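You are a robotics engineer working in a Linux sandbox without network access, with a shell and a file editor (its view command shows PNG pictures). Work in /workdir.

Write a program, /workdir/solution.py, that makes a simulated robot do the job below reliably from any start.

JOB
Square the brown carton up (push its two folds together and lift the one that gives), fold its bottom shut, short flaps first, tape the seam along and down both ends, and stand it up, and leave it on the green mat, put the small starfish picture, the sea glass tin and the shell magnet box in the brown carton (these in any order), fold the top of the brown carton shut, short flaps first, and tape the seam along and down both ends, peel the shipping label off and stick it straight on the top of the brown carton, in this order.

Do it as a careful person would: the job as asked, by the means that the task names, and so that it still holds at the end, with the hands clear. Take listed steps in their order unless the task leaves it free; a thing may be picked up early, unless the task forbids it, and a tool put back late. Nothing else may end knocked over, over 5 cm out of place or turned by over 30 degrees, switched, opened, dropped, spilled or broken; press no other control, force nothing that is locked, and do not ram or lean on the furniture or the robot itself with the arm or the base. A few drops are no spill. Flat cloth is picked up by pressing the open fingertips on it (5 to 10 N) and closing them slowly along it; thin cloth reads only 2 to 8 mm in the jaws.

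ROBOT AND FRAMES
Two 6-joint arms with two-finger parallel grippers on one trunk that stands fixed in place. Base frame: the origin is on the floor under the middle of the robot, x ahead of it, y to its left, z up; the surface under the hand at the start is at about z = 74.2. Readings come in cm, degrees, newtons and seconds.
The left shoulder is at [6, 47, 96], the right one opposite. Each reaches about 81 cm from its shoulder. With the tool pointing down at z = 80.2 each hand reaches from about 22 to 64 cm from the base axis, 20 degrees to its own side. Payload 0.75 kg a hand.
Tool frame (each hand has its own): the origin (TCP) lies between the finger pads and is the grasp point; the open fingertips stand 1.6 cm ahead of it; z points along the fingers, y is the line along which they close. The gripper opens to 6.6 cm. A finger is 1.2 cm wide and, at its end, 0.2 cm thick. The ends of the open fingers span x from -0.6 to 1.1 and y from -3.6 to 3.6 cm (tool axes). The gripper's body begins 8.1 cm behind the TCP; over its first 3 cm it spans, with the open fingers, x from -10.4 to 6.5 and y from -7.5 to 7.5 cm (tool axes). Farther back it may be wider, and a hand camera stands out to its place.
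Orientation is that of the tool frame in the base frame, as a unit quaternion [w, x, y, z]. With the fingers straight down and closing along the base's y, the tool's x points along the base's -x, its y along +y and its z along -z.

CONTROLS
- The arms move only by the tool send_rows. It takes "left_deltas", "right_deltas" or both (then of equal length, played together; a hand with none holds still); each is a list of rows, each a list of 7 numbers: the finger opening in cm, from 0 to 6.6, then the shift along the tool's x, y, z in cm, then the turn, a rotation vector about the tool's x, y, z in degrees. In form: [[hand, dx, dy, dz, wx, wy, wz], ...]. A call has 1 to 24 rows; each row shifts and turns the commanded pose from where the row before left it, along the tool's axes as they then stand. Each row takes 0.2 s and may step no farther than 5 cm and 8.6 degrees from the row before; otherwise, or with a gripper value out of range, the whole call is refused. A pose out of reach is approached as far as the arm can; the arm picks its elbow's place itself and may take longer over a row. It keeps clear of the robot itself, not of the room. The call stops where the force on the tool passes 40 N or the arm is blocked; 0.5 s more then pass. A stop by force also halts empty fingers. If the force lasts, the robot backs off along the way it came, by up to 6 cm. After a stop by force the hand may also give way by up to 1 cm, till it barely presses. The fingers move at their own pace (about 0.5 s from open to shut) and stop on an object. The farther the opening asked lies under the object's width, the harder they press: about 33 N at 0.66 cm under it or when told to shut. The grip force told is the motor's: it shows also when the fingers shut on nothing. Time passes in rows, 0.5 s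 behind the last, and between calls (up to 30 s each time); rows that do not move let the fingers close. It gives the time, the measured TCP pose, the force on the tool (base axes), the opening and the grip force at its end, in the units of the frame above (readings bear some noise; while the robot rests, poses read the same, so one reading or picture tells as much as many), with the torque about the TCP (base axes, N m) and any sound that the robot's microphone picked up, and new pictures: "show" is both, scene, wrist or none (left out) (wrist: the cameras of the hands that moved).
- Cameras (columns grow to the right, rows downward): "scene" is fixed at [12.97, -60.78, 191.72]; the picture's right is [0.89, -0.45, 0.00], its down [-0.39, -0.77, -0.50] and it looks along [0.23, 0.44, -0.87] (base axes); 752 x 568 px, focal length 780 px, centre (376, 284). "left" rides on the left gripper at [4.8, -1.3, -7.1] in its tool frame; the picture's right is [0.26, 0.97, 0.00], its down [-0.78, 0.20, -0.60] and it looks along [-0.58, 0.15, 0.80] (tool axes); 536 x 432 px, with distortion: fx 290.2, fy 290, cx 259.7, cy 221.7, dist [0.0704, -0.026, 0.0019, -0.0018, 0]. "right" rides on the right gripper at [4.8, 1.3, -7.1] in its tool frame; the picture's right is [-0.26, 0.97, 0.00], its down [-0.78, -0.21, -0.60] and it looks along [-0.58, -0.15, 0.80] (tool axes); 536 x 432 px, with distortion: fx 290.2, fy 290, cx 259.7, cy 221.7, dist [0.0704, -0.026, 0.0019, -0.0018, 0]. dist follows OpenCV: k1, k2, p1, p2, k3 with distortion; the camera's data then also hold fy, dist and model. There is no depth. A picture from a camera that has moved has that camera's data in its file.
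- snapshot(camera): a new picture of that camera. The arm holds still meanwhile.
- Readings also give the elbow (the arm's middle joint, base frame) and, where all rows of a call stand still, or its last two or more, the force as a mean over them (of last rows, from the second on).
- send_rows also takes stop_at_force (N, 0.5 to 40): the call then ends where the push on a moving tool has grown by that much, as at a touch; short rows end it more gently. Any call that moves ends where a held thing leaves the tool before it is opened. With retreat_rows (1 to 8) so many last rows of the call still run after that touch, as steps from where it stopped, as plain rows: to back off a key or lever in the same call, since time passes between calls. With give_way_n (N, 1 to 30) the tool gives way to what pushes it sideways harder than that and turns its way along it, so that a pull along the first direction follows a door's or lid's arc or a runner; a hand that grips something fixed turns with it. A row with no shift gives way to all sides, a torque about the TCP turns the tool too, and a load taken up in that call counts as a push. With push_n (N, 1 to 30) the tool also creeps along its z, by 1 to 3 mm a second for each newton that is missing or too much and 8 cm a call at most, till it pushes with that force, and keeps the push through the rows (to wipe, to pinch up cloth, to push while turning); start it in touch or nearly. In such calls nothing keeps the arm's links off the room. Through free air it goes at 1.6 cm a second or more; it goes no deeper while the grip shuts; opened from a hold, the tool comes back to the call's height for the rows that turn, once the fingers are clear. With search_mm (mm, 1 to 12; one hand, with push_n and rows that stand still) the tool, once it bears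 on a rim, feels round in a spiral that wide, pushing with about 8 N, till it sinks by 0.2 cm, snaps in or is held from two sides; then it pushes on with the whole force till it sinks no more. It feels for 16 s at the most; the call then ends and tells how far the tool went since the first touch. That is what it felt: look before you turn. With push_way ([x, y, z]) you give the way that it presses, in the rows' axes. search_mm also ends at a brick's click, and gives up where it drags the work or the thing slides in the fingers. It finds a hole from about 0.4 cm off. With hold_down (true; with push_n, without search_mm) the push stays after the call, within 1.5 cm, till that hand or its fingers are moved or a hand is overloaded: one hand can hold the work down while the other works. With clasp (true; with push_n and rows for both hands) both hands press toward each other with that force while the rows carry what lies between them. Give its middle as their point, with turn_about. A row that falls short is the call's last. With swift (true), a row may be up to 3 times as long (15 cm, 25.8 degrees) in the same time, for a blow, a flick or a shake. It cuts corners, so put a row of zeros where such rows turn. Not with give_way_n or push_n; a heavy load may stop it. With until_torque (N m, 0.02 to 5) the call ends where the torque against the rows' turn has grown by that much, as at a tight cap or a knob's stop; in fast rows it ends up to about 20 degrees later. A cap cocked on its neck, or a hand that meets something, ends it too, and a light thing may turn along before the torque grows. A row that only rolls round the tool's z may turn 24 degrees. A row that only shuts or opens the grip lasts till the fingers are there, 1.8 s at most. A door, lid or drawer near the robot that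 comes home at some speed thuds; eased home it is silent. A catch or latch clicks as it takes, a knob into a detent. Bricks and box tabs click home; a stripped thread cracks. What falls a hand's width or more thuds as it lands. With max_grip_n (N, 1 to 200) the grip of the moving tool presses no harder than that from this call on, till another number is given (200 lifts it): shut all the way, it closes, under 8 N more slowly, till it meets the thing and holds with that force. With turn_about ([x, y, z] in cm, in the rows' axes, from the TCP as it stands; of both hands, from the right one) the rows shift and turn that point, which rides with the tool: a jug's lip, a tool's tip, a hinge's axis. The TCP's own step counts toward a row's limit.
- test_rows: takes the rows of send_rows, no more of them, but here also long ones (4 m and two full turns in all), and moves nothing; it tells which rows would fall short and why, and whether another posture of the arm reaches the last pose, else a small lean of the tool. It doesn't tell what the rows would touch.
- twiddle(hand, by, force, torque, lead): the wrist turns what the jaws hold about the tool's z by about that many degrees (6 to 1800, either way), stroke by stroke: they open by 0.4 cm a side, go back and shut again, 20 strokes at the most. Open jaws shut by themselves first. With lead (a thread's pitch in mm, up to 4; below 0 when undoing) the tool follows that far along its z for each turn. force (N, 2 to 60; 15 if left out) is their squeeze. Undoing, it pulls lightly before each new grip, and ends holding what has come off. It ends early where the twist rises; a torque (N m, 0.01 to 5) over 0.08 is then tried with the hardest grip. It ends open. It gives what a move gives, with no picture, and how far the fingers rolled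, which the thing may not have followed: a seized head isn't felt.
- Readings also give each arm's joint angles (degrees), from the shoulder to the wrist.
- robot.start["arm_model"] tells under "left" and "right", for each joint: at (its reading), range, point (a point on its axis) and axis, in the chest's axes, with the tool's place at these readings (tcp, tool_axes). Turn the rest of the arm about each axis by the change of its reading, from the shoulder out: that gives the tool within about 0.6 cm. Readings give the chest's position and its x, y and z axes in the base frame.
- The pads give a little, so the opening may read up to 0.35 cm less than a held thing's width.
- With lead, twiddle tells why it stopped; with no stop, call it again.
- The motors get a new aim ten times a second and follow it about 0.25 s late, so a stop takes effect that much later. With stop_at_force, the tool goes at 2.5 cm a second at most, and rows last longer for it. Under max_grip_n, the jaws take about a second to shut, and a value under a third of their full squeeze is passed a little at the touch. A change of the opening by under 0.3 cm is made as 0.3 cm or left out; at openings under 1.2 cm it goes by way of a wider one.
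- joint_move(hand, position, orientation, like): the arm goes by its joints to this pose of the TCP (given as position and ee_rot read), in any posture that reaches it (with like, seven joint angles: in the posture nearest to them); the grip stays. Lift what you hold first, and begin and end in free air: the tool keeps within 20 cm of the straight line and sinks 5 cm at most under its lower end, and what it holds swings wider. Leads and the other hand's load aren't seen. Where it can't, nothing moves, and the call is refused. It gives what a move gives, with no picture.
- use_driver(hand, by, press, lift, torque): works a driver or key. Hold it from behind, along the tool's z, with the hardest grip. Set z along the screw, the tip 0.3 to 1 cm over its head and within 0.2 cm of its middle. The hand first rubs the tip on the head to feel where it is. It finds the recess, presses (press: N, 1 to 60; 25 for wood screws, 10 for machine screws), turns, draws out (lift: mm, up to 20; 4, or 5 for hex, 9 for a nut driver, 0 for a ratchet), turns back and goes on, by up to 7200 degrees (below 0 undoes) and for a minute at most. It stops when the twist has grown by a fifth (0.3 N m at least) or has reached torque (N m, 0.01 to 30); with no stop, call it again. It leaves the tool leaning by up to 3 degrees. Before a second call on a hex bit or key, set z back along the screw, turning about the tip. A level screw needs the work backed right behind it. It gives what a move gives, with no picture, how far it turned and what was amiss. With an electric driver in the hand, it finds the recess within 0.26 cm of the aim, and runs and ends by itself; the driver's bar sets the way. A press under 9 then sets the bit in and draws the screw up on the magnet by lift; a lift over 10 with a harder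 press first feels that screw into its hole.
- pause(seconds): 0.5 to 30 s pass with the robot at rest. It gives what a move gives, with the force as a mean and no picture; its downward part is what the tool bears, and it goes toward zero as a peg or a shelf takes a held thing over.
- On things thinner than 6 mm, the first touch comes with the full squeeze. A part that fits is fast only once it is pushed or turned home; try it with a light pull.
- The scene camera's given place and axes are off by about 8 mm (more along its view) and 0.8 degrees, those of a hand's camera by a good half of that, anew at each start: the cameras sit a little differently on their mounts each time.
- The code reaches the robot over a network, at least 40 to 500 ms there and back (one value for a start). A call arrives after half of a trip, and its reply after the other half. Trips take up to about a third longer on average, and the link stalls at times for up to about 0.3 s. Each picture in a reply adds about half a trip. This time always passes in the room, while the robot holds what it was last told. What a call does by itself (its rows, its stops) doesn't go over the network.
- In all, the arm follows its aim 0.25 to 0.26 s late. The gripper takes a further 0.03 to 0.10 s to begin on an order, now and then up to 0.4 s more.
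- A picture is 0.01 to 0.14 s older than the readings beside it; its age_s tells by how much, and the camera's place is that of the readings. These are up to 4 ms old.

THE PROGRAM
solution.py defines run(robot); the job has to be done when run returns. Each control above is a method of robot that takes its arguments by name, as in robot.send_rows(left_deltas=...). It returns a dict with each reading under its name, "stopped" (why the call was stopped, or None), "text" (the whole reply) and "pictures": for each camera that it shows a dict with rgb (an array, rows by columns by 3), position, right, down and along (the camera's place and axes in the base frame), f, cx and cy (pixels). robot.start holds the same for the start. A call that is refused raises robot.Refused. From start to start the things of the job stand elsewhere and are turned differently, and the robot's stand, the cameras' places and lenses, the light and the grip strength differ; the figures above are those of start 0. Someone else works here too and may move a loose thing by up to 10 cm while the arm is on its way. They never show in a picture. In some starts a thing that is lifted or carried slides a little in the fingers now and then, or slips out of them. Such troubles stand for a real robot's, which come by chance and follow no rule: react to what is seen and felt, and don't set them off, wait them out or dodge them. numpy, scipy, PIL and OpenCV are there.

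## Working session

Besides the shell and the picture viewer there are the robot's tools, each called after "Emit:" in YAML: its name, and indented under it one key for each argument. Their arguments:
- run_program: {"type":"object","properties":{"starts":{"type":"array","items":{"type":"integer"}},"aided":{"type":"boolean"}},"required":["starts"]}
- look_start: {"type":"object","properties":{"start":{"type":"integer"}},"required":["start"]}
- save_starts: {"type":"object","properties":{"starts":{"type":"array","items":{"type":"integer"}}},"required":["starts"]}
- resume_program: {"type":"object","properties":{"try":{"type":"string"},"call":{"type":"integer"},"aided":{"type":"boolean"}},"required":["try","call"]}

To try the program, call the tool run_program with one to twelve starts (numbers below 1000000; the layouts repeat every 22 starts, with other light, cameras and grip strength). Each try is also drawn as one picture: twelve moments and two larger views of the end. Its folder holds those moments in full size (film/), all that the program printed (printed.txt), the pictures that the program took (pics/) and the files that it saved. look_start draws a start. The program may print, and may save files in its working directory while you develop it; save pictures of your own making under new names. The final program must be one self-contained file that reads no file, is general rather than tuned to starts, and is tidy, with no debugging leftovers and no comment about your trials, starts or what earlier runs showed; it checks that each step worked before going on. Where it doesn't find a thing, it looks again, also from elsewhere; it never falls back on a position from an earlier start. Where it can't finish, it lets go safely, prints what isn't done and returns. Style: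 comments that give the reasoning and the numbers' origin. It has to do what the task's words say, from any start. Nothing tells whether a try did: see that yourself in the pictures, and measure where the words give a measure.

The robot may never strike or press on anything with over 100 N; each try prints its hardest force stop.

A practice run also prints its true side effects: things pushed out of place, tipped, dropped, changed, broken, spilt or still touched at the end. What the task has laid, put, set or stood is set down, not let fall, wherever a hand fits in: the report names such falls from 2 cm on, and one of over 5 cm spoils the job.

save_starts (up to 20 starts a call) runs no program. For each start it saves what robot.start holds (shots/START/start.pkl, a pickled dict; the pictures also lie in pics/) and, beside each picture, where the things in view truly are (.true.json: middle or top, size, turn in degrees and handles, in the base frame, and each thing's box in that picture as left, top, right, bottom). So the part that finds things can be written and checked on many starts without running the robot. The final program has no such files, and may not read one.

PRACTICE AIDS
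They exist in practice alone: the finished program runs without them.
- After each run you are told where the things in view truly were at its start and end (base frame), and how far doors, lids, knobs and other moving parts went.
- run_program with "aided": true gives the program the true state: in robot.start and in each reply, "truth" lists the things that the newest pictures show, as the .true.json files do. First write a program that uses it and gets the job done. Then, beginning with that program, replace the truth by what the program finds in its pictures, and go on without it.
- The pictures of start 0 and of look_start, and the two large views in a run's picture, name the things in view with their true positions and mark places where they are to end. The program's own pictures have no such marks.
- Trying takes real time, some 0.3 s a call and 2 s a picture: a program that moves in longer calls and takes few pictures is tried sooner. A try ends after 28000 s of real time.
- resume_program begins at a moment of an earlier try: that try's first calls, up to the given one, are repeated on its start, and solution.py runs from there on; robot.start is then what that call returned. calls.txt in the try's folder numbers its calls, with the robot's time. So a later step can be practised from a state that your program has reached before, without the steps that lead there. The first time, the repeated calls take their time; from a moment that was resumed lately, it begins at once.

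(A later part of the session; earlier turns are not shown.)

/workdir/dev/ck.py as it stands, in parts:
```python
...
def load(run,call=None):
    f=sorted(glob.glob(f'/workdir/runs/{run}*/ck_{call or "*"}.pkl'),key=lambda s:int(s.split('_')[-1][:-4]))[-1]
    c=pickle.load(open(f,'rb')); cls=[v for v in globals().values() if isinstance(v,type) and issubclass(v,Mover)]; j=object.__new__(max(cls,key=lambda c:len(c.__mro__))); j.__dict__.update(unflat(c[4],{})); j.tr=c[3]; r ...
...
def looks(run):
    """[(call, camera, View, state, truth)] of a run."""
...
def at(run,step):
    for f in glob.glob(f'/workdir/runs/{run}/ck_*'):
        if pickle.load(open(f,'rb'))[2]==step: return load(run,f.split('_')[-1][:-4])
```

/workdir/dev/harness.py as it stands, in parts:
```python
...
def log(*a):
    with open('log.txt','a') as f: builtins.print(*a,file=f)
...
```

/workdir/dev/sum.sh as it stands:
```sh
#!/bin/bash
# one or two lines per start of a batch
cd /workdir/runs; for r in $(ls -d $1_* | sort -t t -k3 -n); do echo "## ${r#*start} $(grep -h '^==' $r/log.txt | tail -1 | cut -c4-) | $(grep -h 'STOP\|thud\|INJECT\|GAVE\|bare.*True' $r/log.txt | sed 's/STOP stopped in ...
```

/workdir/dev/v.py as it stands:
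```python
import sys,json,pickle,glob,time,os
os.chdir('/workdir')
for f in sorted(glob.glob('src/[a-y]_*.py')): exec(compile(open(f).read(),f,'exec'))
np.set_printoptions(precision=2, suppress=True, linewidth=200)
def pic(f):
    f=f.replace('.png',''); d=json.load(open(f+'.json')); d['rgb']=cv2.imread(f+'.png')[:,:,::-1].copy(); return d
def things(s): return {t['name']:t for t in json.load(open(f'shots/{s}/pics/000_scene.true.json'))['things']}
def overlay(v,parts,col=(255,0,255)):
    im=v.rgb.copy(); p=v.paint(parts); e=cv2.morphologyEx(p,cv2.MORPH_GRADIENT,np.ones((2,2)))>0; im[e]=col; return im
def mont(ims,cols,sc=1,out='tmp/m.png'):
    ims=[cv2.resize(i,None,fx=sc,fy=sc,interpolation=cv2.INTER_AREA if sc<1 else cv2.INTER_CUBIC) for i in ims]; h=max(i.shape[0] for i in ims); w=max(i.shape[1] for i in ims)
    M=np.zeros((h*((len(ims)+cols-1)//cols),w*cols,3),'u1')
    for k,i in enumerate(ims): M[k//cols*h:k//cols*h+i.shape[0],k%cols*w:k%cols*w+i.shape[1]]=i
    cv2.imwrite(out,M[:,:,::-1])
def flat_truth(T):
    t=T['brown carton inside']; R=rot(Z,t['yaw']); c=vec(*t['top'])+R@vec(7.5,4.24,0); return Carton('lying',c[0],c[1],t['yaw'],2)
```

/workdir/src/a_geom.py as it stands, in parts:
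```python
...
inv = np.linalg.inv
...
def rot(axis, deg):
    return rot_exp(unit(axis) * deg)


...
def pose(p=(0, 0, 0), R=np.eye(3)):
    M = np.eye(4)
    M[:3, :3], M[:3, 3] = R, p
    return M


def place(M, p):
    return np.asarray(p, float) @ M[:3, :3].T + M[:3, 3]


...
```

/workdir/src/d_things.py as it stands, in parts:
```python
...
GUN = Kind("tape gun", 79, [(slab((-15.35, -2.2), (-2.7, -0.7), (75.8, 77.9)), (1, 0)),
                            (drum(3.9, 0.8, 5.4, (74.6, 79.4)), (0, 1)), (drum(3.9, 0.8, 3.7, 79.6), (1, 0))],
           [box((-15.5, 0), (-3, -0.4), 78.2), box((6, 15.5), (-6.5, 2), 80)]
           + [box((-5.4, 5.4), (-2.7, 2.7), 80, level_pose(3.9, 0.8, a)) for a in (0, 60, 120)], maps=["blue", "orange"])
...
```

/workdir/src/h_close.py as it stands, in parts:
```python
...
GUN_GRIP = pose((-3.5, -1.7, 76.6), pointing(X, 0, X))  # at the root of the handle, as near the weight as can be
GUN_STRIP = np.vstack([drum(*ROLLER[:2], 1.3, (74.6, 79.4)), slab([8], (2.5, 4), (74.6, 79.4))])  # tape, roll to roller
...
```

Emit:
run_program:
  starts: [2,13,14,17,8,19,22,23,25,28,31,32]
  aided: true

```text
start 2: the program ran to its end; ended at 1886 s after 908 calls; force stops 0; side effects: none; picture: runs/076_start2/film.png
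truly, at the start (base frame, cm): brown carton middle [44.2, 6.6, 74.4], turned -109.0 degrees; green mat top [42.8, -1.5, 74.2], turned -90.0 degrees; small starfish picture middle [28.4, 34.5, 75.6], turned 99.0 degrees; brown carton inside top [40.2, 8.0, 82.0], turned -109.0 degrees; sea glass tin middle [62.3, 43.6, 75.8], turned 47.0 degrees; shell magnet box middle [41.6, 31.8, 75.6], turned -44.0 degrees; shipping label middle [58.6, 28.8, 81.5], turned -95.0 degrees; brown carton back bottom flap middle [31.1, -4.7, 75.3], turned to 0.0 degrees (shut 90.0, open 0.0); brown carton right bottom flap middle [30.3, -8.1, 74.6], turned to -0.0 degrees (shut 90.0, open 0.0); brown carton front bottom flap middle [36.0, 9.5, 74.4], turned to 0.0 degrees (shut 90.0, open 0.0); brown carton back wall middle [39.2, -7.5, 75.3], turned to 178.0 degrees (shut 90.0, open 0.0); brown carton left bottom flap middle [37.6, 12.6, 75.0], turned to 0.0 degrees (shut 90.0, open 0.0); brown carton right wall middle [38.1, -10.9, 74.6], turned to 2.0 degrees (shut 90.0, open 0.0); brown carton left wall middle [45.3, 9.9, 75.0], turned to 2.0 degrees (shut 90.0, open 0.0); brown carton back top flap middle [47.4, -10.4, 75.3], turned to 0.0 degrees (shut 90.0, open 0.0); brown carton right top flap middle [45.9, -13.6, 74.6], turned to -0.0 degrees (shut 90.0, open 0.0)
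truly, at the end (base frame, cm): brown carton middle [47.9, 2.3, 79.2], turned -57.0 degrees; shipping label middle [41.0, -1.6, 84.2], turned -145.0 degrees
truly, parts that move: brown carton back bottom flap turns from 90 (shut) to 0 (open) degrees: 0 at the start, -5.3 to 90.3 on the way, 90 at the end; brown carton right bottom flap turns from 90 (shut) to 0 (open) degrees: -0 at the start, -0.4 to 144.1 on the way, 89.7 at the end; brown carton front bottom flap turns from 90 (shut) to 0 (open) degrees: 0 at the start, -2.4 to 90.3 on the way, 90 at the end; brown carton back wall turns from 90 (shut) to 0 (open) degrees: 178 at the start, 53.3 to 178 on the way, 90.2 at the end; brown carton left bottom flap turns from 90 (shut) to 0 (open) degrees: 0 at the start, -0.5 to 143.7 on the way, 89.7 at the end; brown carton right wall turns from 90 (shut) to 0 (open) degrees: 2 at the start, 2 to 126.7 on the way, 89.8 at the end; brown carton left wall turns from 90 (shut) to 0 (open) degrees: 2 at the start, 2 to 126.7 on the way, 89.8 at the end; brown carton back top flap turns from 90 (shut) to 0 (open) degrees: 0 at the start, -113.2 to 90.3 on the way, 90.1 at the end
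Trouble on the way to fold: the roller did not meet the carton.
Trouble on the way to fold2: the roller did not meet the carton.

start 13: the program ran to its end; ended at 2011 s after 984 calls; force stops 1, the hardest at 41 N; side effects: none; picture: runs/076_start13/film.png
truly, at the start (base frame, cm): brown carton middle [38.5, 3.3, 74.4], turned -83.0 degrees; green mat top [37.8, -1.5, 74.2], turned -90.0 degrees; small starfish picture middle [36.7, 28.8, 75.6], turned 48.0 degrees; brown carton inside top [34.3, 2.8, 82.0], turned -83.0 degrees; sea glass tin middle [24.5, 46.6, 75.8], turned 160.0 degrees; shell magnet box middle [37.8, 42.9, 75.6], turned 3.0 degrees; shipping label middle [54.4, 30.7, 81.5], turned -97.0 degrees; brown carton left bottom flap middle [29.9, 5.7, 75.0], turned to 0.0 degrees (shut 90.0, open 0.0); brown carton front bottom flap middle [30.0, 2.2, 74.4], turned to 0.0 degrees (shut 90.0, open 0.0); brown carton left wall middle [38.1, 6.7, 75.0], turned to 2.0 degrees (shut 90.0, open 0.0); brown carton back bottom flap middle [31.8, -12.7, 75.3], turned to 0.0 degrees (shut 90.0, open 0.0); brown carton back wall middle [40.3, -11.6, 75.3], turned to 178.0 degrees (shut 90.0, open 0.0); brown carton left top flap middle [46.3, 7.7, 75.0], turned to 0.0 degrees (shut 90.0, open 0.0); brown carton front top flap middle [47.1, 4.3, 74.4], turned to 0.0 degrees (shut 90.0, open 0.0); label feeder middle [57.0, 30.4, 77.7], turned -97.0 degrees; brown carton back top flap middle [48.9, -10.6, 75.3], turned to 0.0 degrees (shut 90.0, open 0.0)
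truly, at the end (base frame, cm): brown carton middle [43.0, 3.0, 79.2], turned -57.0 degrees; shipping label middle [36.5, -1.5, 84.2], turned -148.0 degrees
truly, parts that move: brown carton left bottom flap turns from 90 (shut) to 0 (open) degrees: 0 at the start, -0.7 to 143.9 on the way, 89.7 at the end; brown carton front bottom flap turns from 90 (shut) to 0 (open) degrees: 0 at the start, -4.2 to 90.4 on the way, 90 at the end; brown carton left wall turns from 90 (shut) to 0 (open) degrees: 2 at the start, 2 to 126.3 on the way, 89.2 at the end; brown carton back bottom flap turns from 90 (shut) to 0 (open) degrees: 0 at the start, -6.6 to 90.3 on the way, 90 at the end; brown carton back wall turns from 90 (shut) to 0 (open) degrees: 178 at the start, 53.7 to 178 on the way, 90.8 at the end; brown carton left top flap turns from 90 (shut) to 0 (open) degrees: 0 at the start, -0.2 to 135.5 on the way, 89.9 at the end; brown carton front top flap turns from 90 (shut) to 0 (open) degrees: 0 at the start, -111.8 to 90.3 on the way, 90.2 at the end; brown carton back top flap turns from 90 (shut) to 0 (open) degrees: 0 at the start, -104.9 to 90.4 on the way, 90.1 at the end
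Trouble on the way to load: the arm was stopped: stopped in row 2 (left hand): the force on the tool passed its limit at 41 N (the readings are from after the stop); the commanded pose is now the measured one.
Trouble on the way to fold2: the roller did not meet the carton.

start 14: the program ran to its end; ended at 1875 s after 943 calls; force stops 1, the hardest at 41 N; side effects: none; picture: runs/076_start14/film.png
truly, at the start (base frame, cm): brown carton middle [39.8, -3.3, 74.4], turned -93.0 degrees; green mat top [42.8, -1.5, 74.2], turned -90.0 degrees; small starfish picture middle [26.0, 40.8, 75.6], turned 90.0 degrees; brown carton inside top [35.6, -3.1, 82.0], turned -93.0 degrees; sea glass tin middle [29.5, 30.0, 75.8], turned -157.0 degrees; shell magnet box middle [58.7, 40.2, 75.6], turned -13.0 degrees; shipping label middle [58.2, 28.5, 81.5], turned -95.0 degrees; brown carton left bottom flap middle [31.8, 0.6, 75.0], turned to 0.0 degrees (shut 90.0, open 0.0); brown carton left wall middle [40.0, 0.2, 75.0], turned to 2.0 degrees (shut 90.0, open 0.0); brown carton front bottom flap middle [31.2, -2.9, 74.4], turned to 0.0 degrees (shut 90.0, open 0.0); brown carton left top flap middle [48.2, -0.2, 75.0], turned to 0.0 degrees (shut 90.0, open 0.0); brown carton front top flap middle [48.5, -3.7, 74.4], turned to 0.0 degrees (shut 90.0, open 0.0); brown carton back wall middle [39.1, -18.3, 75.3], turned to 178.0 degrees (shut 90.0, open 0.0); brown carton back bottom flap middle [30.5, -17.9, 75.3], turned to 0.0 degrees (shut 90.0, open 0.0); brown carton right bottom flap middle [30.7, -21.4, 74.6], turned to -0.0 degrees (shut 90.0, open 0.0); brown carton right wall middle [39.0, -21.8, 74.6], turned to 2.0 degrees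 (shut 90.0, open 0.0)
truly, at the end (base frame, cm): brown carton middle [36.4, 1.0, 79.2], turned -47.0 degrees; shipping label middle [58.2, 28.5, 81.5], turned -95.0 degrees
truly, parts that move: brown carton left bottom flap turns from 90 (shut) to 0 (open) degrees: 0 at the start, -1 to 142.2 on the way, 89.7 at the end; brown carton left wall turns from 90 (shut) to 0 (open) degrees: 2 at the start, 2 to 127.1 on the way, 89.9 at the end; brown carton front bottom flap turns from 90 (shut) to 0 (open) degrees: 0 at the start, -1.9 to 90.3 on the way, 90.1 at the end; brown carton left top flap turns from 90 (shut) to 0 (open) degrees: 0 at the start, -2.8 to 135.4 on the way, 89.8 at the end; brown carton front top flap turns from 90 (shut) to 0 (open) degrees: 0 at the start, -108.4 to 90.3 on the way, 90.1 at the end; brown carton back wall turns from 90 (shut) to 0 (open) degrees: 178 at the start, 52.9 to 178 on the way, 90.1 at the end; brown carton back bottom flap turns from 90 (shut) to 0 (open) degrees: 0 at the start, -4.7 to 90.3 on the way, 90 at the end; brown carton right bottom flap turns from 90 (shut) to 0 (open) degrees: -0 at the start, -2.4 to 142.8 on the way, 89.7 at the end
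Trouble on the way to load: the arm was stopped: stopped in row 2 (left hand): the force on the tool passed its limit at 41 N (the readings are from after the stop); the commanded pose is now the measured one.
Trouble on the way to fold2: the arm was stopped: stopped in row 1 (right hand): the arm was blocked; the commanded pose is now the measured one.
Trouble on the way to fold2: the arm was stopped: stopped in row 22 (right hand): the arm was blocked; the commanded pose is now the measured one.
Trouble on the way to fold2: the roller did not meet the carton.

start 17: the program ran to its end; ended at 936 s after 437 calls; force stops 1, the hardest at 45 N; side effects: none; picture: runs/076_start17/film.png
truly, at the start (base frame, cm): brown carton middle [46.0, -0.2, 74.4], turned -97.0 degrees; green mat top [47.8, -6.5, 74.2], turned -90.0 degrees; small starfish picture middle [65.2, 37.0, 75.6], turned -107.0 degrees; brown carton inside top [41.8, 0.4, 82.0], turned -97.0 degrees; sea glass tin middle [31.9, 31.3, 75.8], turned -121.0 degrees; shell magnet box middle [50.1, 37.3, 75.6], turned 76.0 degrees; shipping label middle [69.1, 20.8, 81.5], turned -96.0 degrees; brown carton front bottom flap middle [37.4, 0.9, 74.4], turned to 0.0 degrees (shut 90.0, open 0.0); brown carton left bottom flap middle [38.2, 4.3, 75.0], turned to 0.0 degrees (shut 90.0, open 0.0); brown carton back bottom flap middle [35.6, -14.0, 75.3], turned to 0.0 degrees (shut 90.0, open 0.0); brown carton right bottom flap middle [35.6, -17.5, 74.6], turned to -0.0 degrees (shut 90.0, open 0.0); brown carton left wall middle [46.4, 3.3, 75.0], turned to 2.0 degrees (shut 90.0, open 0.0); brown carton back wall middle [44.2, -15.0, 75.3], turned to 178.0 degrees (shut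 90.0, open 0.0); brown carton right wall middle [43.8, -18.5, 74.6], turned to 2.0 degrees (shut 90.0, open 0.0); brown carton left top flap middle [54.6, 2.3, 75.0], turned to 0.0 degrees (shut 90.0, open 0.0); brown carton front top flap middle [54.6, -1.2, 74.4], turned to 0.0 degrees (shut 90.0, open 0.0)
truly, at the end (base frame, cm): brown carton middle [20.3, 17.8, 85.7], turned -83.0 degrees; green mat top [47.8, -6.5, 74.2], turned -90.0 degrees; small starfish picture middle [65.2, 37.0, 75.6], turned -107.0 degrees; brown carton inside top [27.7, 18.7, 90.3], turned -83.0 degrees; shell magnet box middle [50.1, 37.3, 75.6], turned 76.0 degrees; shipping label middle [69.1, 20.8, 81.5], turned -96.0 degrees
truly, parts that move: brown carton front bottom flap turns from 90 (shut) to 0 (open) degrees: 0 at the start, -3.5 to 90.4 on the way, 89.6 at the end; brown carton left bottom flap turns from 90 (shut) to 0 (open) degrees: 0 at the start, -1 to 144 on the way, 89.7 at the end; brown carton back bottom flap turns from 90 (shut) to 0 (open) degrees: 0 at the start, -4.8 to 90.3 on the way, 90 at the end; brown carton right bottom flap turns from 90 (shut) to 0 (open) degrees: -0 at the start, -1.6 to 144.5 on the way, 89.7 at the end; brown carton left wall turns from 90 (shut) to 0 (open) degrees: 2 at the start, 2 to 127 on the way, 92.4 at the end; brown carton back wall turns from 90 (shut) to 0 (open) degrees: 178 at the start, 53 to 178 on the way, 87.6 at the end; brown carton right wall turns from 90 (shut) to 0 (open) degrees: 2 at the start, 2 to 127 on the way, 92.4 at the end; brown carton left top flap turns from 90 (shut) to 0 (open) degrees: 0 at the start, 0 to 0 on the way, 0 at the end
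Trouble on the way to fold: the arm was stopped: stopped in row 1 (right hand): the arm was blocked; the commanded pose is now the measured one.
Trouble on the way to fold: the path is out of the right arm's range.
Trouble on the way to fold: the arm was stopped: stopped in row 2 (left hand): the force on the tool passed its limit at 45 N (the readings are from after the stop); the commanded pose is now the measured one.

start 8: the program ran to its end; ended at 1456 s after 681 calls; force stops 0; side effects: none; picture: runs/076_start8/film.png
truly, at the start (base frame, cm): green mat top [42.8, -1.5, 74.2], turned -90.0 degrees; small starfish picture middle [38.7, 35.8, 75.6], turned 94.0 degrees; brown carton inside top [39.3, -1.5, 82.0], turned -115.0 degrees; sea glass tin middle [28.2, 27.5, 75.8], turned 57.0 degrees; shell magnet box middle [54.1, 34.1, 75.6], turned 95.0 degrees; shipping label middle [66.0, 25.1, 81.5], turned -74.0 degrees; brown carton back bottom flap middle [28.8, -13.1, 75.3], turned to 0.0 degrees (shut 90.0, open 0.0); brown carton front bottom flap middle [35.3, 0.4, 74.4], turned to 0.0 degrees (shut 90.0, open 0.0); brown carton left bottom flap middle [37.1, 3.4, 75.0], turned to 0.0 degrees (shut 90.0, open 0.0); brown carton right bottom flap middle [27.7, -16.5, 74.6], turned to -0.0 degrees (shut 90.0, open 0.0); brown carton back wall middle [36.6, -16.8, 75.3], turned to 178.0 degrees (shut 90.0, open 0.0); brown carton left wall middle [44.6, -0.1, 75.0], turned to 2.0 degrees (shut 90.0, open 0.0); brown carton right wall middle [35.1, -20.0, 74.6], turned to 2.0 degrees (shut 90.0, open 0.0); brown carton back top flap middle [44.4, -20.6, 75.3], turned to 0.0 degrees (shut 90.0, open 0.0); brown carton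 front top flap middle [50.8, -7.0, 74.4], turned to 0.0 degrees (shut 90.0, open 0.0); brown carton left top flap middle [52.0, -3.7, 75.0], turned to 0.0 degrees (shut 90.0, open 0.0)
truly, at the end (base frame, cm): brown carton middle [45.9, 2.0, 79.2], turned -86.0 degrees; green mat top [42.8, -1.5, 74.2], turned -90.0 degrees; small starfish picture middle [38.9, -5.4, 76.5], turned -176.0 degrees; brown carton inside top [38.2, 1.5, 75.0], turned -86.0 degrees; sea glass tin middle [38.4, 2.0, 76.3], turned -128.0 degrees; shell magnet box middle [37.9, 8.9, 76.5], turned -177.0 degrees; shipping label middle [66.0, 25.1, 81.5], turned -74.0 degrees
truly, parts that move: brown carton back bottom flap turns from 90 (shut) to 0 (open) degrees: 0 at the start, -8 to 90.3 on the way, 90 at the end; brown carton front bottom flap turns from 90 (shut) to 0 (open) degrees: 0 at the start, -4.4 to 90.3 on the way, 90 at the end; brown carton left bottom flap turns from 90 (shut) to 0 (open) degrees: 0 at the start, -0.4 to 130 on the way, 89.7 at the end; brown carton right bottom flap turns from 90 (shut) to 0 (open) degrees: -0 at the start, -1.1 to 130.6 on the way, 89.7 at the end; brown carton back wall turns from 90 (shut) to 0 (open) degrees: 178 at the start, 51.8 to 178 on the way, 90.3 at the end; brown carton left wall turns from 90 (shut) to 0 (open) degrees: 2 at the start, 2 to 128.2 on the way, 89.7 at the end; brown carton right wall turns from 90 (shut) to 0 (open) degrees: 2 at the start, 2 to 98.8 on the way, 89.7 at the end; brown carton back top flap turns from 90 (shut) to 0 (open) degrees: 0 at the start, -106.9 to 2.8 on the way, -63.3 at the end
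Trouble on the way to load: the carton does not stay in its place.
Trouble on the way to fold2: the path is out of the left arm's range.
Trouble on the way to fold2: the path is out of the left arm's range.
Trouble on the way to fold2: the path is out of the left arm's range.

start 19: the program ran to its end; ended at 2037 s after 1001 calls; force stops 0; side effects: none; picture: runs/076_start19/film.png
truly, at the start (base frame, cm): brown carton middle [46.4, 6.1, 74.4], turned -113.0 degrees; green mat top [42.8, -1.5, 74.2], turned -90.0 degrees; small starfish picture middle [43.0, 29.3, 75.6], turned -148.0 degrees; brown carton inside top [42.5, 7.7, 82.0], turned -113.0 degrees; sea glass tin middle [34.6, 41.6, 75.8], turned 145.0 degrees; shell magnet box middle [29.5, 25.5, 75.6], turned 100.0 degrees; shipping label middle [58.1, 30.9, 81.5], turned -81.0 degrees; label feeder middle [60.7, 31.3, 77.7], turned -81.0 degrees; brown carton left bottom flap middle [40.2, 12.5, 75.0], turned to 0.0 degrees (shut 90.0, open 0.0); brown carton back bottom flap middle [32.5, -4.3, 75.3], turned to 0.0 degrees (shut 90.0, open 0.0); brown carton right bottom flap middle [31.5, -7.7, 74.6], turned to -0.0 degrees (shut 90.0, open 0.0); brown carton front bottom flap middle [38.4, 9.5, 74.4], turned to 0.0 degrees (shut 90.0, open 0.0); brown carton left wall middle [47.7, 9.3, 75.0], turned to 2.0 degrees (shut 90.0, open 0.0); brown carton back wall middle [40.5, -7.7, 75.3], turned to 178.0 degrees (shut 90.0, open 0.0); brown carton right wall middle [39.1, -11.0, 74.6], turned to 2.0 degrees (shut 90.0, open 0.0); brown carton back top flap middle [48.4, -11.1, 75.3], turned to 0.0 degrees (shut 90.0, open 0.0)
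truly, at the end (base frame, cm): brown carton middle [48.1, 2.2, 79.2], turned -56.0 degrees; shipping label middle [41.4, -2.1, 84.2], turned -147.0 degrees
truly, parts that move: brown carton left bottom flap turns from 90 (shut) to 0 (open) degrees: 0 at the start, -0.8 to 90.1 on the way, 89.7 at the end; brown carton back bottom flap turns from 90 (shut) to 0 (open) degrees: 0 at the start, -7.9 to 90.3 on the way, 90 at the end; brown carton right bottom flap turns from 90 (shut) to 0 (open) degrees: -0 at the start, -1.5 to 140.7 on the way, 89.7 at the end; brown carton front bottom flap turns from 90 (shut) to 0 (open) degrees: 0 at the start, -2.8 to 90.3 on the way, 90 at the end; brown carton left wall turns from 90 (shut) to 0 (open) degrees: 2 at the start, 2 to 125.1 on the way, 89.7 at the end; brown carton back wall turns from 90 (shut) to 0 (open) degrees: 178 at the start, 54.9 to 178 on the way, 90.3 at the end; brown carton right wall turns from 90 (shut) to 0 (open) degrees: 2 at the start, 2 to 125.1 on the way, 89.7 at the end; brown carton back top flap turns from 90 (shut) to 0 (open) degrees: 0 at the start, -111.1 to 90.3 on the way, 90.1 at the end
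Trouble on the way to fold: injected.
Trouble on the way to fold: injected.
Trouble on the way to load: injected.
Trouble on the way to fold2: injected.

start 22: the program ran to its end; ended at 1699 s after 789 calls; force stops 1, the hardest at 46 N; side effects: none; picture: runs/076_start22/film.png
truly, at the start (base frame, cm): brown carton middle [41.6, -6.6, 74.4], turned -109.0 degrees; green mat top [42.8, -1.5, 74.2], turned -90.0 degrees; small starfish picture middle [30.9, 25.2, 75.6], turned -174.0 degrees; brown carton inside top [37.6, -5.3, 82.0], turned -109.0 degrees; sea glass tin middle [45.2, 34.5, 75.8], turned -127.0 degrees; shell magnet box middle [35.5, 41.8, 75.6], turned -58.0 degrees; shipping label middle [62.9, 25.7, 81.5], turned -67.0 degrees; brown carton left bottom flap middle [34.9, -0.7, 75.0], turned to 0.0 degrees (shut 90.0, open 0.0); brown carton front bottom flap middle [33.4, -3.9, 74.4], turned to 0.0 degrees (shut 90.0, open 0.0); brown carton left wall middle [42.7, -3.3, 75.0], turned to 2.0 degrees (shut 90.0, open 0.0); brown carton back bottom flap middle [28.6, -18.1, 75.3], turned to 0.0 degrees (shut 90.0, open 0.0); brown carton back wall middle [36.8, -20.8, 75.3], turned to 178.0 degrees (shut 90.0, open 0.0); brown carton left top flap middle [50.5, -5.9, 75.0], turned to 0.0 degrees (shut 90.0, open 0.0); brown carton front top flap middle [49.8, -9.4, 74.4], turned to 0.0 degrees (shut 90.0, open 0.0); label feeder middle [65.3, 26.7, 77.7], turned -67.0 degrees; brown carton back top flap middle [45.0, -23.6, 75.3], turned to 0.0 degrees (shut 90.0, open 0.0)
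truly, at the end (base frame, cm): brown carton middle [47.6, 3.1, 79.2], turned -57.0 degrees; shipping label middle [41.7, -1.5, 84.2], turned -148.0 degrees
truly, parts that move: brown carton left bottom flap turns from 90 (shut) to 0 (open) degrees: 0 at the start, -1.4 to 143.1 on the way, 89.7 at the end; brown carton front bottom flap turns from 90 (shut) to 0 (open) degrees: 0 at the start, -2.6 to 90.3 on the way, 90 at the end; brown carton left wall turns from 90 (shut) to 0 (open) degrees: 2 at the start, 2 to 125.6 on the way, 89.5 at the end; brown carton back bottom flap turns from 90 (shut) to 0 (open) degrees: 0 at the start, -6.7 to 90.3 on the way, 90 at the end; brown carton back wall turns from 90 (shut) to 0 (open) degrees: 178 at the start, 54.4 to 178 on the way, 90.5 at the end; brown carton left top flap turns from 90 (shut) to 0 (open) degrees: 0 at the start, -0.1 to 135.4 on the way, 89.9 at the end; brown carton front top flap turns from 90 (shut) to 0 (open) degrees: 0 at the start, -108.4 to 90.3 on the way, 90.2 at the end; brown carton back top flap turns from 90 (shut) to 0 (open) degrees: 0 at the start, -98.4 to 90.3 on the way, 90.1 at the end
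Trouble on the way to load: the arm was stopped: stopped in row 6 (left hand): the force on the tool passed its limit at 46 N (the readings are from after the stop); the commanded pose is now the measured one.

start 23: the program ran to its end; ended at 1938 s after 857 calls; force stops 0; side effects: none; picture: runs/076_start23/film.png
truly, at the start (base frame, cm): brown carton middle [46.6, -4.0, 74.4], turned -98.0 degrees; green mat top [42.8, -1.5, 74.2], turned -90.0 degrees; small starfish picture middle [38.2, 24.7, 75.7], turned 41.0 degrees; brown carton inside top [42.4, -3.4, 82.0], turned -98.0 degrees; sea glass tin middle [32.6, 38.0, 75.8], turned 125.0 degrees; shell magnet box middle [48.2, 39.5, 75.6], turned 144.0 degrees; shipping label middle [64.7, 28.0, 81.5], turned -97.0 degrees; brown carton front bottom flap middle [38.0, -2.7, 74.4], turned to 0.0 degrees (shut 90.0, open 0.0); brown carton left bottom flap middle [38.9, 0.7, 75.0], turned to 0.0 degrees (shut 90.0, open 0.0); brown carton back bottom flap middle [35.9, -17.6, 75.3], turned to 0.0 degrees (shut 90.0, open 0.0); brown carton left wall middle [47.1, -0.5, 75.0], turned to 2.0 degrees (shut 90.0, open 0.0); brown carton right bottom flap middle [35.8, -21.1, 74.6], turned to -0.0 degrees (shut 90.0, open 0.0); brown carton back wall middle [44.4, -18.8, 75.3], turned to 178.0 degrees (shut 90.0, open 0.0); brown carton right wall middle [43.9, -22.3, 74.6], turned to 2.0 degrees (shut 90.0, open 0.0); brown carton left top flap middle [55.2, -1.7, 75.0], turned to 0.0 degrees (shut 90.0, open 0.0); brown carton front top flap middle [55.1, -5.2, 74.4], turned to 0.0 degrees (shut 90.0, open 0.0)
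truly, at the end (base frame, cm): brown carton middle [48.0, 2.7, 79.2], turned -57.0 degrees; shipping label middle [41.5, -1.1, 84.2], turned -146.0 degrees
truly, parts that move: brown carton front bottom flap turns from 90 (shut) to 0 (open) degrees: 0 at the start, -3.1 to 90.3 on the way, 90 at the end; brown carton left bottom flap turns from 90 (shut) to 0 (open) degrees: 0 at the start, 0 to 143.6 on the way, 89.7 at the end; brown carton back bottom flap turns from 90 (shut) to 0 (open) degrees: 0 at the start, -7.9 to 90.3 on the way, 90 at the end; brown carton left wall turns from 90 (shut) to 0 (open) degrees: 2 at the start, 2 to 125 on the way, 89.6 at the end; brown carton right bottom flap turns from 90 (shut) to 0 (open) degrees: -0 at the start, -1 to 144.1 on the way, 89.7 at the end; brown carton back wall turns from 90 (shut) to 0 (open) degrees: 178 at the start, 55 to 178 on the way, 90.4 at the end; brown carton right wall turns from 90 (shut) to 0 (open) degrees: 2 at the start, 2 to 125 on the way, 89.6 at the end; brown carton left top flap turns from 90 (shut) to 0 (open) degrees: 0 at the start, -1.3 to 135.4 on the way, 89.8 at the end
Trouble on the way to load: the carton does not stay in its place.
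Trouble on the way to load: the carton does not stay in its place.

start 25: the program ran to its end; ended at 2447 s after 1114 calls; force stops 0; side effects: none; picture: runs/076_start25/film.png
truly, at the start (base frame, cm): brown carton middle [46.1, -3.0, 74.4], turned -112.0 degrees; green mat top [42.8, -1.5, 74.2], turned -90.0 degrees; small starfish picture middle [28.0, 27.9, 75.6], turned 35.0 degrees; brown carton inside top [42.3, -1.4, 82.0], turned -112.0 degrees; sea glass tin middle [40.2, 39.9, 75.8], turned -37.0 degrees; shell magnet box middle [47.4, 26.9, 75.6], turned 166.0 degrees; shipping label middle [67.1, 25.9, 81.5], turned -105.0 degrees; brown carton back bottom flap middle [32.5, -13.5, 75.3], turned to 0.0 degrees (shut 90.0, open 0.0); brown carton front bottom flap middle [38.2, 0.3, 74.4], turned to 0.0 degrees (shut 90.0, open 0.0); brown carton left bottom flap middle [39.9, 3.4, 75.0], turned to 0.0 degrees (shut 90.0, open 0.0); brown carton back wall middle [40.4, -16.8, 75.3], turned to 178.0 degrees (shut 90.0, open 0.0); brown carton right bottom flap middle [31.5, -16.9, 74.6], turned to -0.0 degrees (shut 90.0, open 0.0); brown carton left wall middle [47.5, 0.3, 75.0], turned to 2.0 degrees (shut 90.0, open 0.0); brown carton right wall middle [39.1, -20.1, 74.6], turned to 2.0 degrees (shut 90.0, open 0.0); brown carton back top flap middle [48.4, -20.1, 75.3], turned to 0.0 degrees (shut 90.0, open 0.0); brown carton front top flap middle [54.1, -6.2, 74.4], turned to 0.0 degrees (shut 90.0, open 0.0)
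truly, at the end (base frame, cm): brown carton middle [48.0, 2.2, 79.2], turned -59.0 degrees; shipping label middle [41.3, -1.3, 84.2], turned -150.0 degrees
truly, parts that move: brown carton back bottom flap turns from 90 (shut) to 0 (open) degrees: 0 at the start, -7.8 to 90.3 on the way, 90 at the end; brown carton front bottom flap turns from 90 (shut) to 0 (open) degrees: 0 at the start, -2.7 to 90.3 on the way, 90 at the end; brown carton left bottom flap turns from 90 (shut) to 0 (open) degrees: 0 at the start, -0.6 to 143.7 on the way, 89.7 at the end; brown carton back wall turns from 90 (shut) to 0 (open) degrees: 178 at the start, 53.7 to 178 on the way, 90.2 at the end; brown carton right bottom flap turns from 90 (shut) to 0 (open) degrees: -0 at the start, -1.6 to 143.7 on the way, 89.7 at the end; brown carton left wall turns from 90 (shut) to 0 (open) degrees: 2 at the start, 2 to 126.3 on the way, 89.8 at the end; brown carton right wall turns from 90 (shut) to 0 (open) degrees: 2 at the start, 2 to 126.3 on the way, 89.8 at the end; brown carton back top flap turns from 90 (shut) to 0 (open) degrees: 0 at the start, -114.4 to 90.3 on the way, 90.1 at the end
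Trouble on the way to load: the carton does not stay in its place.
Trouble on the way to load: the carton does not stay in its place.
Trouble on the way to fold2: the roller did not meet the carton.
Trouble on the way to fold2: the arm was stopped: stopped in row 22 (right hand): the arm was blocked; the commanded pose is now the measured one.

start 28: the program ran to its end; ended at 1661 s after 779 calls; force stops 0; side effects: none; picture: runs/076_start28/film.png
truly, at the start (base frame, cm): brown carton middle [38.2, -3.2, 74.4], turned -108.0 degrees; green mat top [42.8, -1.5, 74.2], turned -90.0 degrees; small starfish picture middle [34.2, 30.6, 75.6], turned -16.0 degrees; brown carton inside top [34.2, -1.9, 82.0], turned -108.0 degrees; sea glass tin middle [32.0, 41.7, 75.8], turned 108.0 degrees; shell magnet box middle [52.8, 41.6, 75.6], turned -60.0 degrees; shipping label middle [60.0, 28.3, 81.5], turned -117.0 degrees; brown carton left bottom flap middle [31.5, 2.7, 75.0], turned to 0.0 degrees (shut 90.0, open 0.0); brown carton front bottom flap middle [30.0, -0.5, 74.4], turned to 0.0 degrees (shut 90.0, open 0.0); brown carton left wall middle [39.3, 0.1, 75.0], turned to 2.0 degrees (shut 90.0, open 0.0); brown carton back bottom flap middle [25.2, -14.7, 75.3], turned to 0.0 degrees (shut 90.0, open 0.0); brown carton back wall middle [33.4, -17.4, 75.3], turned to 178.0 degrees (shut 90.0, open 0.0); brown carton left top flap middle [47.1, -2.5, 75.0], turned to 0.0 degrees (shut 90.0, open 0.0); brown carton front top flap middle [46.4, -5.9, 74.4], turned to 0.0 degrees (shut 90.0, open 0.0); brown carton back top flap middle [41.6, -20.2, 75.3], turned to 0.0 degrees (shut 90.0, open 0.0); label feeder middle [62.4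, 27.1, 77.7], turned -117.0 degrees
truly, at the end (base frame, cm): brown carton middle [48.1, 2.7, 79.2], turned -58.0 degrees; shipping label middle [41.4, -1.8, 84.2], turned -148.0 degrees
truly, parts that move: brown carton left bottom flap turns from 90 (shut) to 0 (open) degrees: 0 at the start, -0.5 to 144.2 on the way, 89.7 at the end; brown carton front bottom flap turns from 90 (shut) to 0 (open) degrees: 0 at the start, -3.2 to 90.3 on the way, 90 at the end; brown carton left wall turns from 90 (shut) to 0 (open) degrees: 2 at the start, 2 to 127.7 on the way, 89.1 at the end; brown carton back bottom flap turns from 90 (shut) to 0 (open) degrees: 0 at the start, -6.9 to 90.3 on the way, 90 at the end; brown carton back wall turns from 90 (shut) to 0 (open) degrees: 178 at the start, 52.3 to 178 on the way, 90.9 at the end; brown carton left top flap turns from 90 (shut) to 0 (open) degrees: 0 at the start, -0.6 to 135.4 on the way, 89.9 at the end; brown carton front top flap turns from 90 (shut) to 0 (open) degrees: 0 at the start, -105 to 90.3 on the way, 90.2 at the end; brown carton back top flap turns from 90 (shut) to 0 (open) degrees: 0 at the start, -110.2 to 90.3 on the way, 90.1 at the end

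start 31: the program ran to its end; ended at 385 s after 189 calls; force stops 3, the hardest at 47 N; side effects: none; picture: runs/076_start31/film.png
truly, at the start (base frame, cm): brown carton middle [39.0, 5.4, 74.4], turned -100.0 degrees; green mat top [37.8, -1.5, 74.2], turned -90.0 degrees; small starfish picture middle [23.9, 28.3, 75.6], turned 3.0 degrees; brown carton inside top [34.9, 6.1, 82.0], turned -100.0 degrees; sea glass tin middle [33.1, 40.5, 75.8], turned 101.0 degrees; shell magnet box middle [52.8, 42.5, 75.6], turned 115.0 degrees; shipping label middle [48.2, 29.4, 81.5], turned -91.0 degrees; brown carton front bottom flap middle [30.5, 6.9, 74.4], turned to 0.0 degrees (shut 90.0, open 0.0); brown carton left bottom flap middle [31.5, 10.3, 75.0], turned to 0.0 degrees (shut 90.0, open 0.0); brown carton back bottom flap middle [27.9, -7.9, 75.3], turned to 0.0 degrees (shut 90.0, open 0.0); brown carton left wall middle [39.6, 8.9, 75.0], turned to 2.0 degrees (shut 90.0, open 0.0); brown carton back wall middle [36.4, -9.4, 75.3], turned to 178.0 degrees (shut 90.0, open 0.0); brown carton right bottom flap middle [27.7, -11.4, 74.6], turned to -0.0 degrees (shut 90.0, open 0.0); brown carton right wall middle [35.8, -12.8, 74.6], turned to 2.0 degrees (shut 90.0, open 0.0); label feeder middle [50.8, 29.3, 77.7], turned -91.0 degrees; brown carton left top flap middle [47.7, 7.4, 75.0], turned to 0.0 degrees (shut 90.0, open 0.0)
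truly, at the end (base frame, cm): brown carton middle [39.8, 7.8, 74.4], turned -102.0 degrees; green mat top [37.8, -1.5, 74.2], turned -90.0 degrees; small starfish picture middle [23.9, 28.3, 75.6], turned 3.0 degrees; brown carton inside top [35.6, 8.7, 82.0], turned -102.0 degrees; sea glass tin middle [33.1, 40.5, 75.8], turned 101.0 degrees; shell magnet box middle [52.8, 42.5, 75.6], turned 115.0 degrees; shipping label middle [48.2, 29.4, 81.5], turned -91.0 degrees
truly, parts that move: brown carton front bottom flap turns from 90 (shut) to 0 (open) degrees: 0 at the start, 0 to 0 on the way, 0 at the end; brown carton left bottom flap turns from 90 (shut) to 0 (open) degrees: 0 at the start, 0 to 0 on the way, 0 at the end; brown carton back bottom flap turns from 90 (shut) to 0 (open) degrees: 0 at the start, 0 to 0 on the way, 0 at the end; brown carton left wall turns from 90 (shut) to 0 (open) degrees: 2 at the start, 2 to 2 on the way, 2 at the end; brown carton back wall turns from 90 (shut) to 0 (open) degrees: 178 at the start, 178 to 178 on the way, 178 at the end; brown carton right bottom flap turns from 90 (shut) to 0 (open) degrees: -0 at the start, -0 to 0.2 on the way, 0.2 at the end; brown carton right wall turns from 90 (shut) to 0 (open) degrees: 2 at the start, 2 to 2 on the way, 2 at the end; brown carton left top flap turns from 90 (shut) to 0 (open) degrees: 0 at the start, 0 to 0 on the way, 0 at the end
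Trouble on the way to square: the arm was stopped: stopped in row 3 (right hand): the force on the tool passed its limit at 42 N (the readings are from after the stop); the commanded pose is now the measured one.
Trouble on the way to square: the arm was stopped: stopped in row 3 (right hand): the force on the tool passed its limit at 44 N (the readings are from after the stop); the commanded pose is now the measured one.
Trouble on the way to square: the arm was stopped: stopped in row 6 (right hand): the force on the tool passed its limit at 47 N (the readings are from after the stop); the commanded pose is now the measured one.

start 32: the program ran to its end; ended at 1811 s after 865 calls; force stops 0; side effects: none; picture: runs/076_start32/film.png
truly, at the start (base frame, cm): brown carton middle [47.2, -1.3, 74.4], turned -96.0 degrees; green mat top [47.8, -6.5, 74.2], turned -90.0 degrees; small starfish picture middle [47.0, 25.7, 75.6], turned -17.0 degrees; brown carton inside top [43.0, -0.9, 82.0], turned -96.0 degrees; sea glass tin middle [65.1, 40.3, 75.8], turned 73.0 degrees; shell magnet box middle [38.4, 36.3, 75.6], turned 125.0 degrees; shipping label middle [60.0, 26.4, 81.5], turned -97.0 degrees; brown carton front bottom flap middle [38.6, -0.4, 74.4], turned to 0.0 degrees (shut 90.0, open 0.0); brown carton left bottom flap middle [39.4, 3.1, 75.0], turned to 0.0 degrees (shut 90.0, open 0.0); brown carton back bottom flap middle [37.0, -15.3, 75.3], turned to 0.0 degrees (shut 90.0, open 0.0); brown carton right bottom flap middle [37.0, -18.8, 74.6], turned to -0.0 degrees (shut 90.0, open 0.0); brown carton left wall middle [47.6, 2.2, 75.0], turned to 2.0 degrees (shut 90.0, open 0.0); brown carton back wall middle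 [45.6, -16.2, 75.3], turned to 178.0 degrees (shut 90.0, open 0.0); label feeder middle [62.6, 26.0, 77.7], turned -97.0 degrees; brown carton right wall middle [45.2, -19.7, 74.6], turned to 2.0 degrees (shut 90.0, open 0.0); brown carton left top flap middle [55.8, 1.3, 75.0], turned to 0.0 degrees (shut 90.0, open 0.0)
truly, at the end (base frame, cm): brown carton middle [47.1, -1.2, 79.2], turned -49.0 degrees; shipping label middle [60.0, 26.4, 81.5], turned -97.0 degrees
truly, parts that move: brown carton front bottom flap turns from 90 (shut) to 0 (open) degrees: 0 at the start, -4.6 to 90.3 on the way, 90.1 at the end; brown carton left bottom flap turns from 90 (shut) to 0 (open) degrees: 0 at the start, -1 to 144.3 on the way, 89.8 at the end; brown carton back bottom flap turns from 90 (shut) to 0 (open) degrees: 0 at the start, -7.4 to 90.3 on the way, 90.1 at the end; brown carton right bottom flap turns from 90 (shut) to 0 (open) degrees: -0 at the start, -1.2 to 145 on the way, 89.8 at the end; brown carton left wall turns from 90 (shut) to 0 (open) degrees: 2 at the start, 2 to 124.9 on the way, 90 at the end; brown carton back wall turns from 90 (shut) to 0 (open) degrees: 178 at the start, 55.1 to 178 on the way, 90 at the end; brown carton right wall turns from 90 (shut) to 0 (open) degrees: 2 at the start, 2 to 124.9 on the way, 90 at the end; brown carton left top flap turns from 90 (shut) to 0 (open) degrees: 0 at the start, -2 to 136.2 on the way, 90 at the end
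Trouble on the way to fold2: the tape gun was not found.
Trouble on the way to fold2: the tape gun was not found.
Trouble on the way to fold2: the tape gun was not found.
```

```bash
cd /workdir; dev/sum.sh 076 | cut -c1-260; grep -h 'covered' runs/076_*/log.txt | awk '{printf "%s ",$2}'; echo; for r in runs/076_*; do echo -n "${r#*start}: "; grep -A1 'in hand' $r/log.txt | grep -v '^--' | sed 's/.*in hand//; s/.* G\[/ G[/; s/  */ /g' | tr -d '\n'; echo; done
```

```text
## 2 end call 908 t 1886 | INJECT after take_gun;INJECT after take_gun;793  5 (right: the arm was blocked;
close_end _tape tape_up tape_seam find_wall Trouble the roller did not meet the carton
close_end _tape tape_up tape_seam find_wall Trouble the roller did not meet the carton
## 8 fold2 call 599 t 1234 | 481  4 (left: LEFT;GAVE UP fold2;
load put_in reach_for_carton Trouble the carton does not stay in its place
close_end fold_shut fold_long_flaps reach_for_carton approach travel Trouble the path is out of the left arm's range
close_end fold_shut fold_long_flaps reach_for_carton approach travel Trouble the path is out of the left arm's range
close_end fold_shut fold_long_flaps reach_for_carton approach travel Trouble the path is out of the left arm's range
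## 13 end call 984 t 2010 | INJECT after take_gun;520  2 (left: the force on the tool passed its limit at 41 N;INJECT after take_gun;866  7 (right: the arm was blocked;
load put_in pick_up settle play Trouble the arm was stopped: stopped in row 2 (left hand): the force on the tool passed its limit at 41 N (the readings are from after the stop); the commande
close_end _tape tape_up tape_seam find_wall Trouble the roller did not meet the carton
## 14 tape2 call 891 t 1778 | INJECT after pick_up;INJECT after pick_up;551  2 (left: the force on the tool passed its limit at 41 N;INJECT after pick_up;746  1 (right: the arm was blocked;826  22 (right: the arm was blocked;GAVE UP fold2;
load put_in settle play Trouble the arm was stopped: stopped in row 2 (left hand): the force on the tool passed its limit at 41 N (the readings are from after the stop); the commande
close_end _tape tape_up tape_seam roll go play Shortfall the arm was stopped: stopped in row 1 (right hand): the arm was blocked; the commanded pose is now the measured one
close_end _tape tape_up tape_seam roll go play Shortfall the arm was stopped: stopped in row 22 (right hand): the arm was blocked; the commanded pose is now the measured one
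close_end _tape tape_up tape_seam find_wall Trouble the roller did not meet the carton
## 17 tape call 345 t 752 | 300  1 (right: the arm was blocked;427  2 (left: the force on the tool passed its limit at 45 N;GAVE UP fold;
close_end _tape tape_up tape_seam press play Shortfall the arm was stopped: stopped in row 1 (right hand): the arm was blocked; the commanded pose is now the measured one
close_end _tape tape_up tape_seam roll go Trouble the path is out of the right arm's range
close_end fold_shut fold_long_flaps reach_for_carton approach settle play Trouble the arm was stopped: stopped in row 2 (left hand): the force on the tool passed its limit at 45 N (the reading
## 19 end call 999 t 2037 | INJECT after pinch_and_bend;INJECT after find_gun_in_hand;INJECT after pick_up;INJECT after feel;893  13 (right: the arm was blocked;
close_end fold_shut fold_short_flaps fail Trouble injected
close_end _tape tape_up tape_seam fail Trouble injected
load put_in fail Trouble injected
close_end _tape tape_up tape_seam find_wall fail Trouble injected
## 22 end call 789 t 1699 | 478  6 (left: the force on the tool passed its limit at 46 N;
load put_in pick_up go play Trouble the arm was stopped: stopped in row 6 (left hand): the force on the tool passed its limit at 46 N (the readings are from after the stop); the commande
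## 23 end call 857 t 1937 | 
load put_in reach_for_carton Trouble the carton does not stay in its place
load put_in reach_for_carton Trouble the carton does not stay in its place
## 25 end call 1114 t 2446 | 884  22 (right: the arm was blocked;
load put_in reach_for_carton Trouble the carton does not stay in its place
load put_in reach_for_carton Trouble the carton does not stay in its place
close_end _tape tape_up tape_seam find_wall Trouble the roller did not meet the carton
close_end _tape tape_up tape_seam roll go play Shortfall the arm was stopped: stopped in row 22 (right hand): the arm was blocked; the commanded pose is now the measured one
## 28 end call 779 t 1660 | 
## 31 square call 121 t 252 | 132  3 (right: the force on the tool passed its limit at 42 ;156  3 (right: the force on the tool passed its limit at 44 ;179  6 (right: the force on the tool passed its limit at 47 ;GAVE UP square;
square_up slide_carton press play Trouble the arm was stopped: stopped in row 3 (right hand): the force on the tool passed its limit at 42 N (the readings are from after the stop); the command
square_up slide_carton press play Trouble the arm was stopped: stopped in row 3 (right hand): the force on the tool passed its limit at 44 N (the readings are from after the stop); the command
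square_up slide_carton go play Trouble the arm was stopped: stopped in row 6 (right hand): the force on the tool passed its limit at 47 N (the readings are from after the stop); the command
## 32 tape2 call 808 t 1707 | 659  thud;659  9 (right: LEFT;GAVE UP fold2;
close_end _tape tape_up put_gun_back bring_gun_home survey Trouble the tape gun was not found
close_end _tape tape_up take_gun reach_for survey Trouble the tape gun was not found
close_end _tape tape_up take_gun reach_for survey Trouble the tape gun was not found
42 89 113 0 41 42 91 89 116 44 90 114 40 86 111 42 88 114 44 90 110 40 88 109 41 90 113 42 92 113 42 42 89 117 
13:  [0. 0. 0.] [0. 5. 0.] agree 0.33 G[1.5 -0.0 -3.8] tw1,-24 [-0.2 0. -0.7] [0. 5. 0.] agree 0.74 G[0.4 -0.1 -0.5] tw0,2 [0. 0. 0.] [0. 5. 0.] agree 0.35 G[0.6 -0.0 -3.9] tw5,-47 [-0.4 0. -0.9] [0. 4.6 0. ] agree 0.71 G[-0.1 0.0 -0.8] tw0,2
14:  [0. 0. 0.] [0. 5. 0.] agree 0.69 G[0.2 0.2 0.2] tw0,1 [ 0.2 0. -0.4] [0. 4.1 0. ] agree 0.70 G[0.4 0.2 -0.4] tw1,1 [0. 0. 0.] [0. 5. 0.] agree 0.68 G[0.3 0.1 -0.2] tw0,-1 [ 0.2 0. -0.3] [0. 6.1 0. ] agree 0.71 G[0.5 0.1 -0.1] tw1,0
17:  [0. 0. 0.] [0. 5. 0.] agree 0.68 G[0.6 0.1 0.5] tw0,3 [0. 0. 0.] [0. 5. 0.] agree 0.68 G[0.6 0.2 0.2] tw0,1
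19:  [-0.7 0. -0.7] [0. 4.6 0. ] agree 0.76 G[-0.3 -0.0 -0.2] tw1,2 [-0.6 0. -0.5] [0. 4.4 0. ] agree 0.77 G[-0.2 0.0 -0.3] tw1,1 [-0.5 0. -0.7] [0. 4.7 0. ] agree 0.77 G[-0.3 0.0 -0.6] tw1,2 [-0.8 0. -0.6] [0. 4.3 0. ] agree 0.77 G[-0.4 -0.0 -0.4] tw1,2
2:  [0. 0. 0.] [0. 5. 0.] agree 0.53 G[0.7 -0.1 -4.0] tw5,-47 [0. 0. 0.] [0. 5. 0.] agree 0.67 G[0.4 0.0 0.3] tw0,2 [0. 0. 0.] [0. 5. 0.] agree 0.56 G[1.0 0.0 -3.1] tw5,-44 [0. 0. 0.] [0. 5. 0.] agree 0.66 G[0.4 0.0 0.4] tw1,2
22:  [-0.7 0. -0.6] [0. 6.1 0. ] agree 0.76 G[-0.4 0.2 -0.3] tw1,1 [-0.9 0. -0.8] [0. 5.8 0. ] agree 0.78 G[-0.5 0.2 -0.4] tw1,1
23:  [-0.1 0. -0.1] [0. 6.1 0. ] agree 0.77 G[0.1 -0.2 -0.3] tw1,1 [-0.3 0. -0.9] [0. 4.9 0. ] agree 0.78 G[-0.1 -0.2 -0.8] tw1,3
25:  [ 0.1 0. -1. ] [0. 5.2 0. ] agree 0.74 G[0.3 0.1 -0.5] tw1,3 [-0.1 0. -1. ] [0. 4.9 0. ] agree 0.74 G[0.3 0.1 -0.5] tw1,3 [0. 0. 0.] [0. 5. 0.] agree 0.66 G[-0.2 0.1 -0.4] tw1,-5 [ 0.1 0. -0.8] [0. 4.7 0. ] agree 0.73 G[0.4 0.1 -0.4] tw1,2 [-0.1 0. -0. ] [0. 7.1 0. ] agree 0.71 G[0.4 0.0 0.2] tw-0,-0
28:  [-0.7 0. -0.7] [0. 5.2 0. ] agree 0.80 G[-0.3 -0.1 -0.5] tw1,2 [-0.6 0. 0.2] [0. 8. 0.] agree 0.79 G[-0.2 -0.1 0.0] tw1,-0
31: 
32:  [0. 0. 0.] [0. 5. 0.] agree 0.70 G[0.1 -0.0 0.3] tw1,2 [-0. 0. -0.5] [0. 5.1 0. ] agree 0.70 G[0.4 -0.1 -0.3] tw1,1
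8:  [-0.5 0. -0.8] [0. 5.1 0. ] agree 0.77 G[0.1 -0.1 -0.3] tw-0,2
```

```bash
cd /workdir && cat > tmp/i3.py <<'E'
exec(open('/workdir/dev/ck.py').read())
import re
def gunlooks(run):
    L=open(f'runs/{run}/log.txt').read().split('\n'); f=open(f'runs/{run}/looks.pkl','rb'); raw=[]
    while True:
        try: raw.append(pickle.load(f))
        except EOFError: break
    for l,r in zip(looks(run),raw):
        if l[1]=='left' and 1.5<r[5][1][1]<2.8 and r[5][1][0][2,3]>88: yield l,r[5][1][0]
if __name__=='__main__':
  ims=[]
  for run,ks in (('076_start13',(0,1)),('076_start2',(0,)),('076_start22',(0,1)),('076_start17',(0,))):
    G=list(gunlooks(run))
    for k in ks:
        l,read=G[k]; v=l[2](); held=read@inv(GUN_GRIP@pose(R=rot(Y,5)))
        ims.append(overlay(v,[(place(held,GUN_STRIP),2)]+GUN.at(held))[:300,60:]); 
  mont(ims,3)
E
python3 tmp/i3.py
```

```text
(no output)
```

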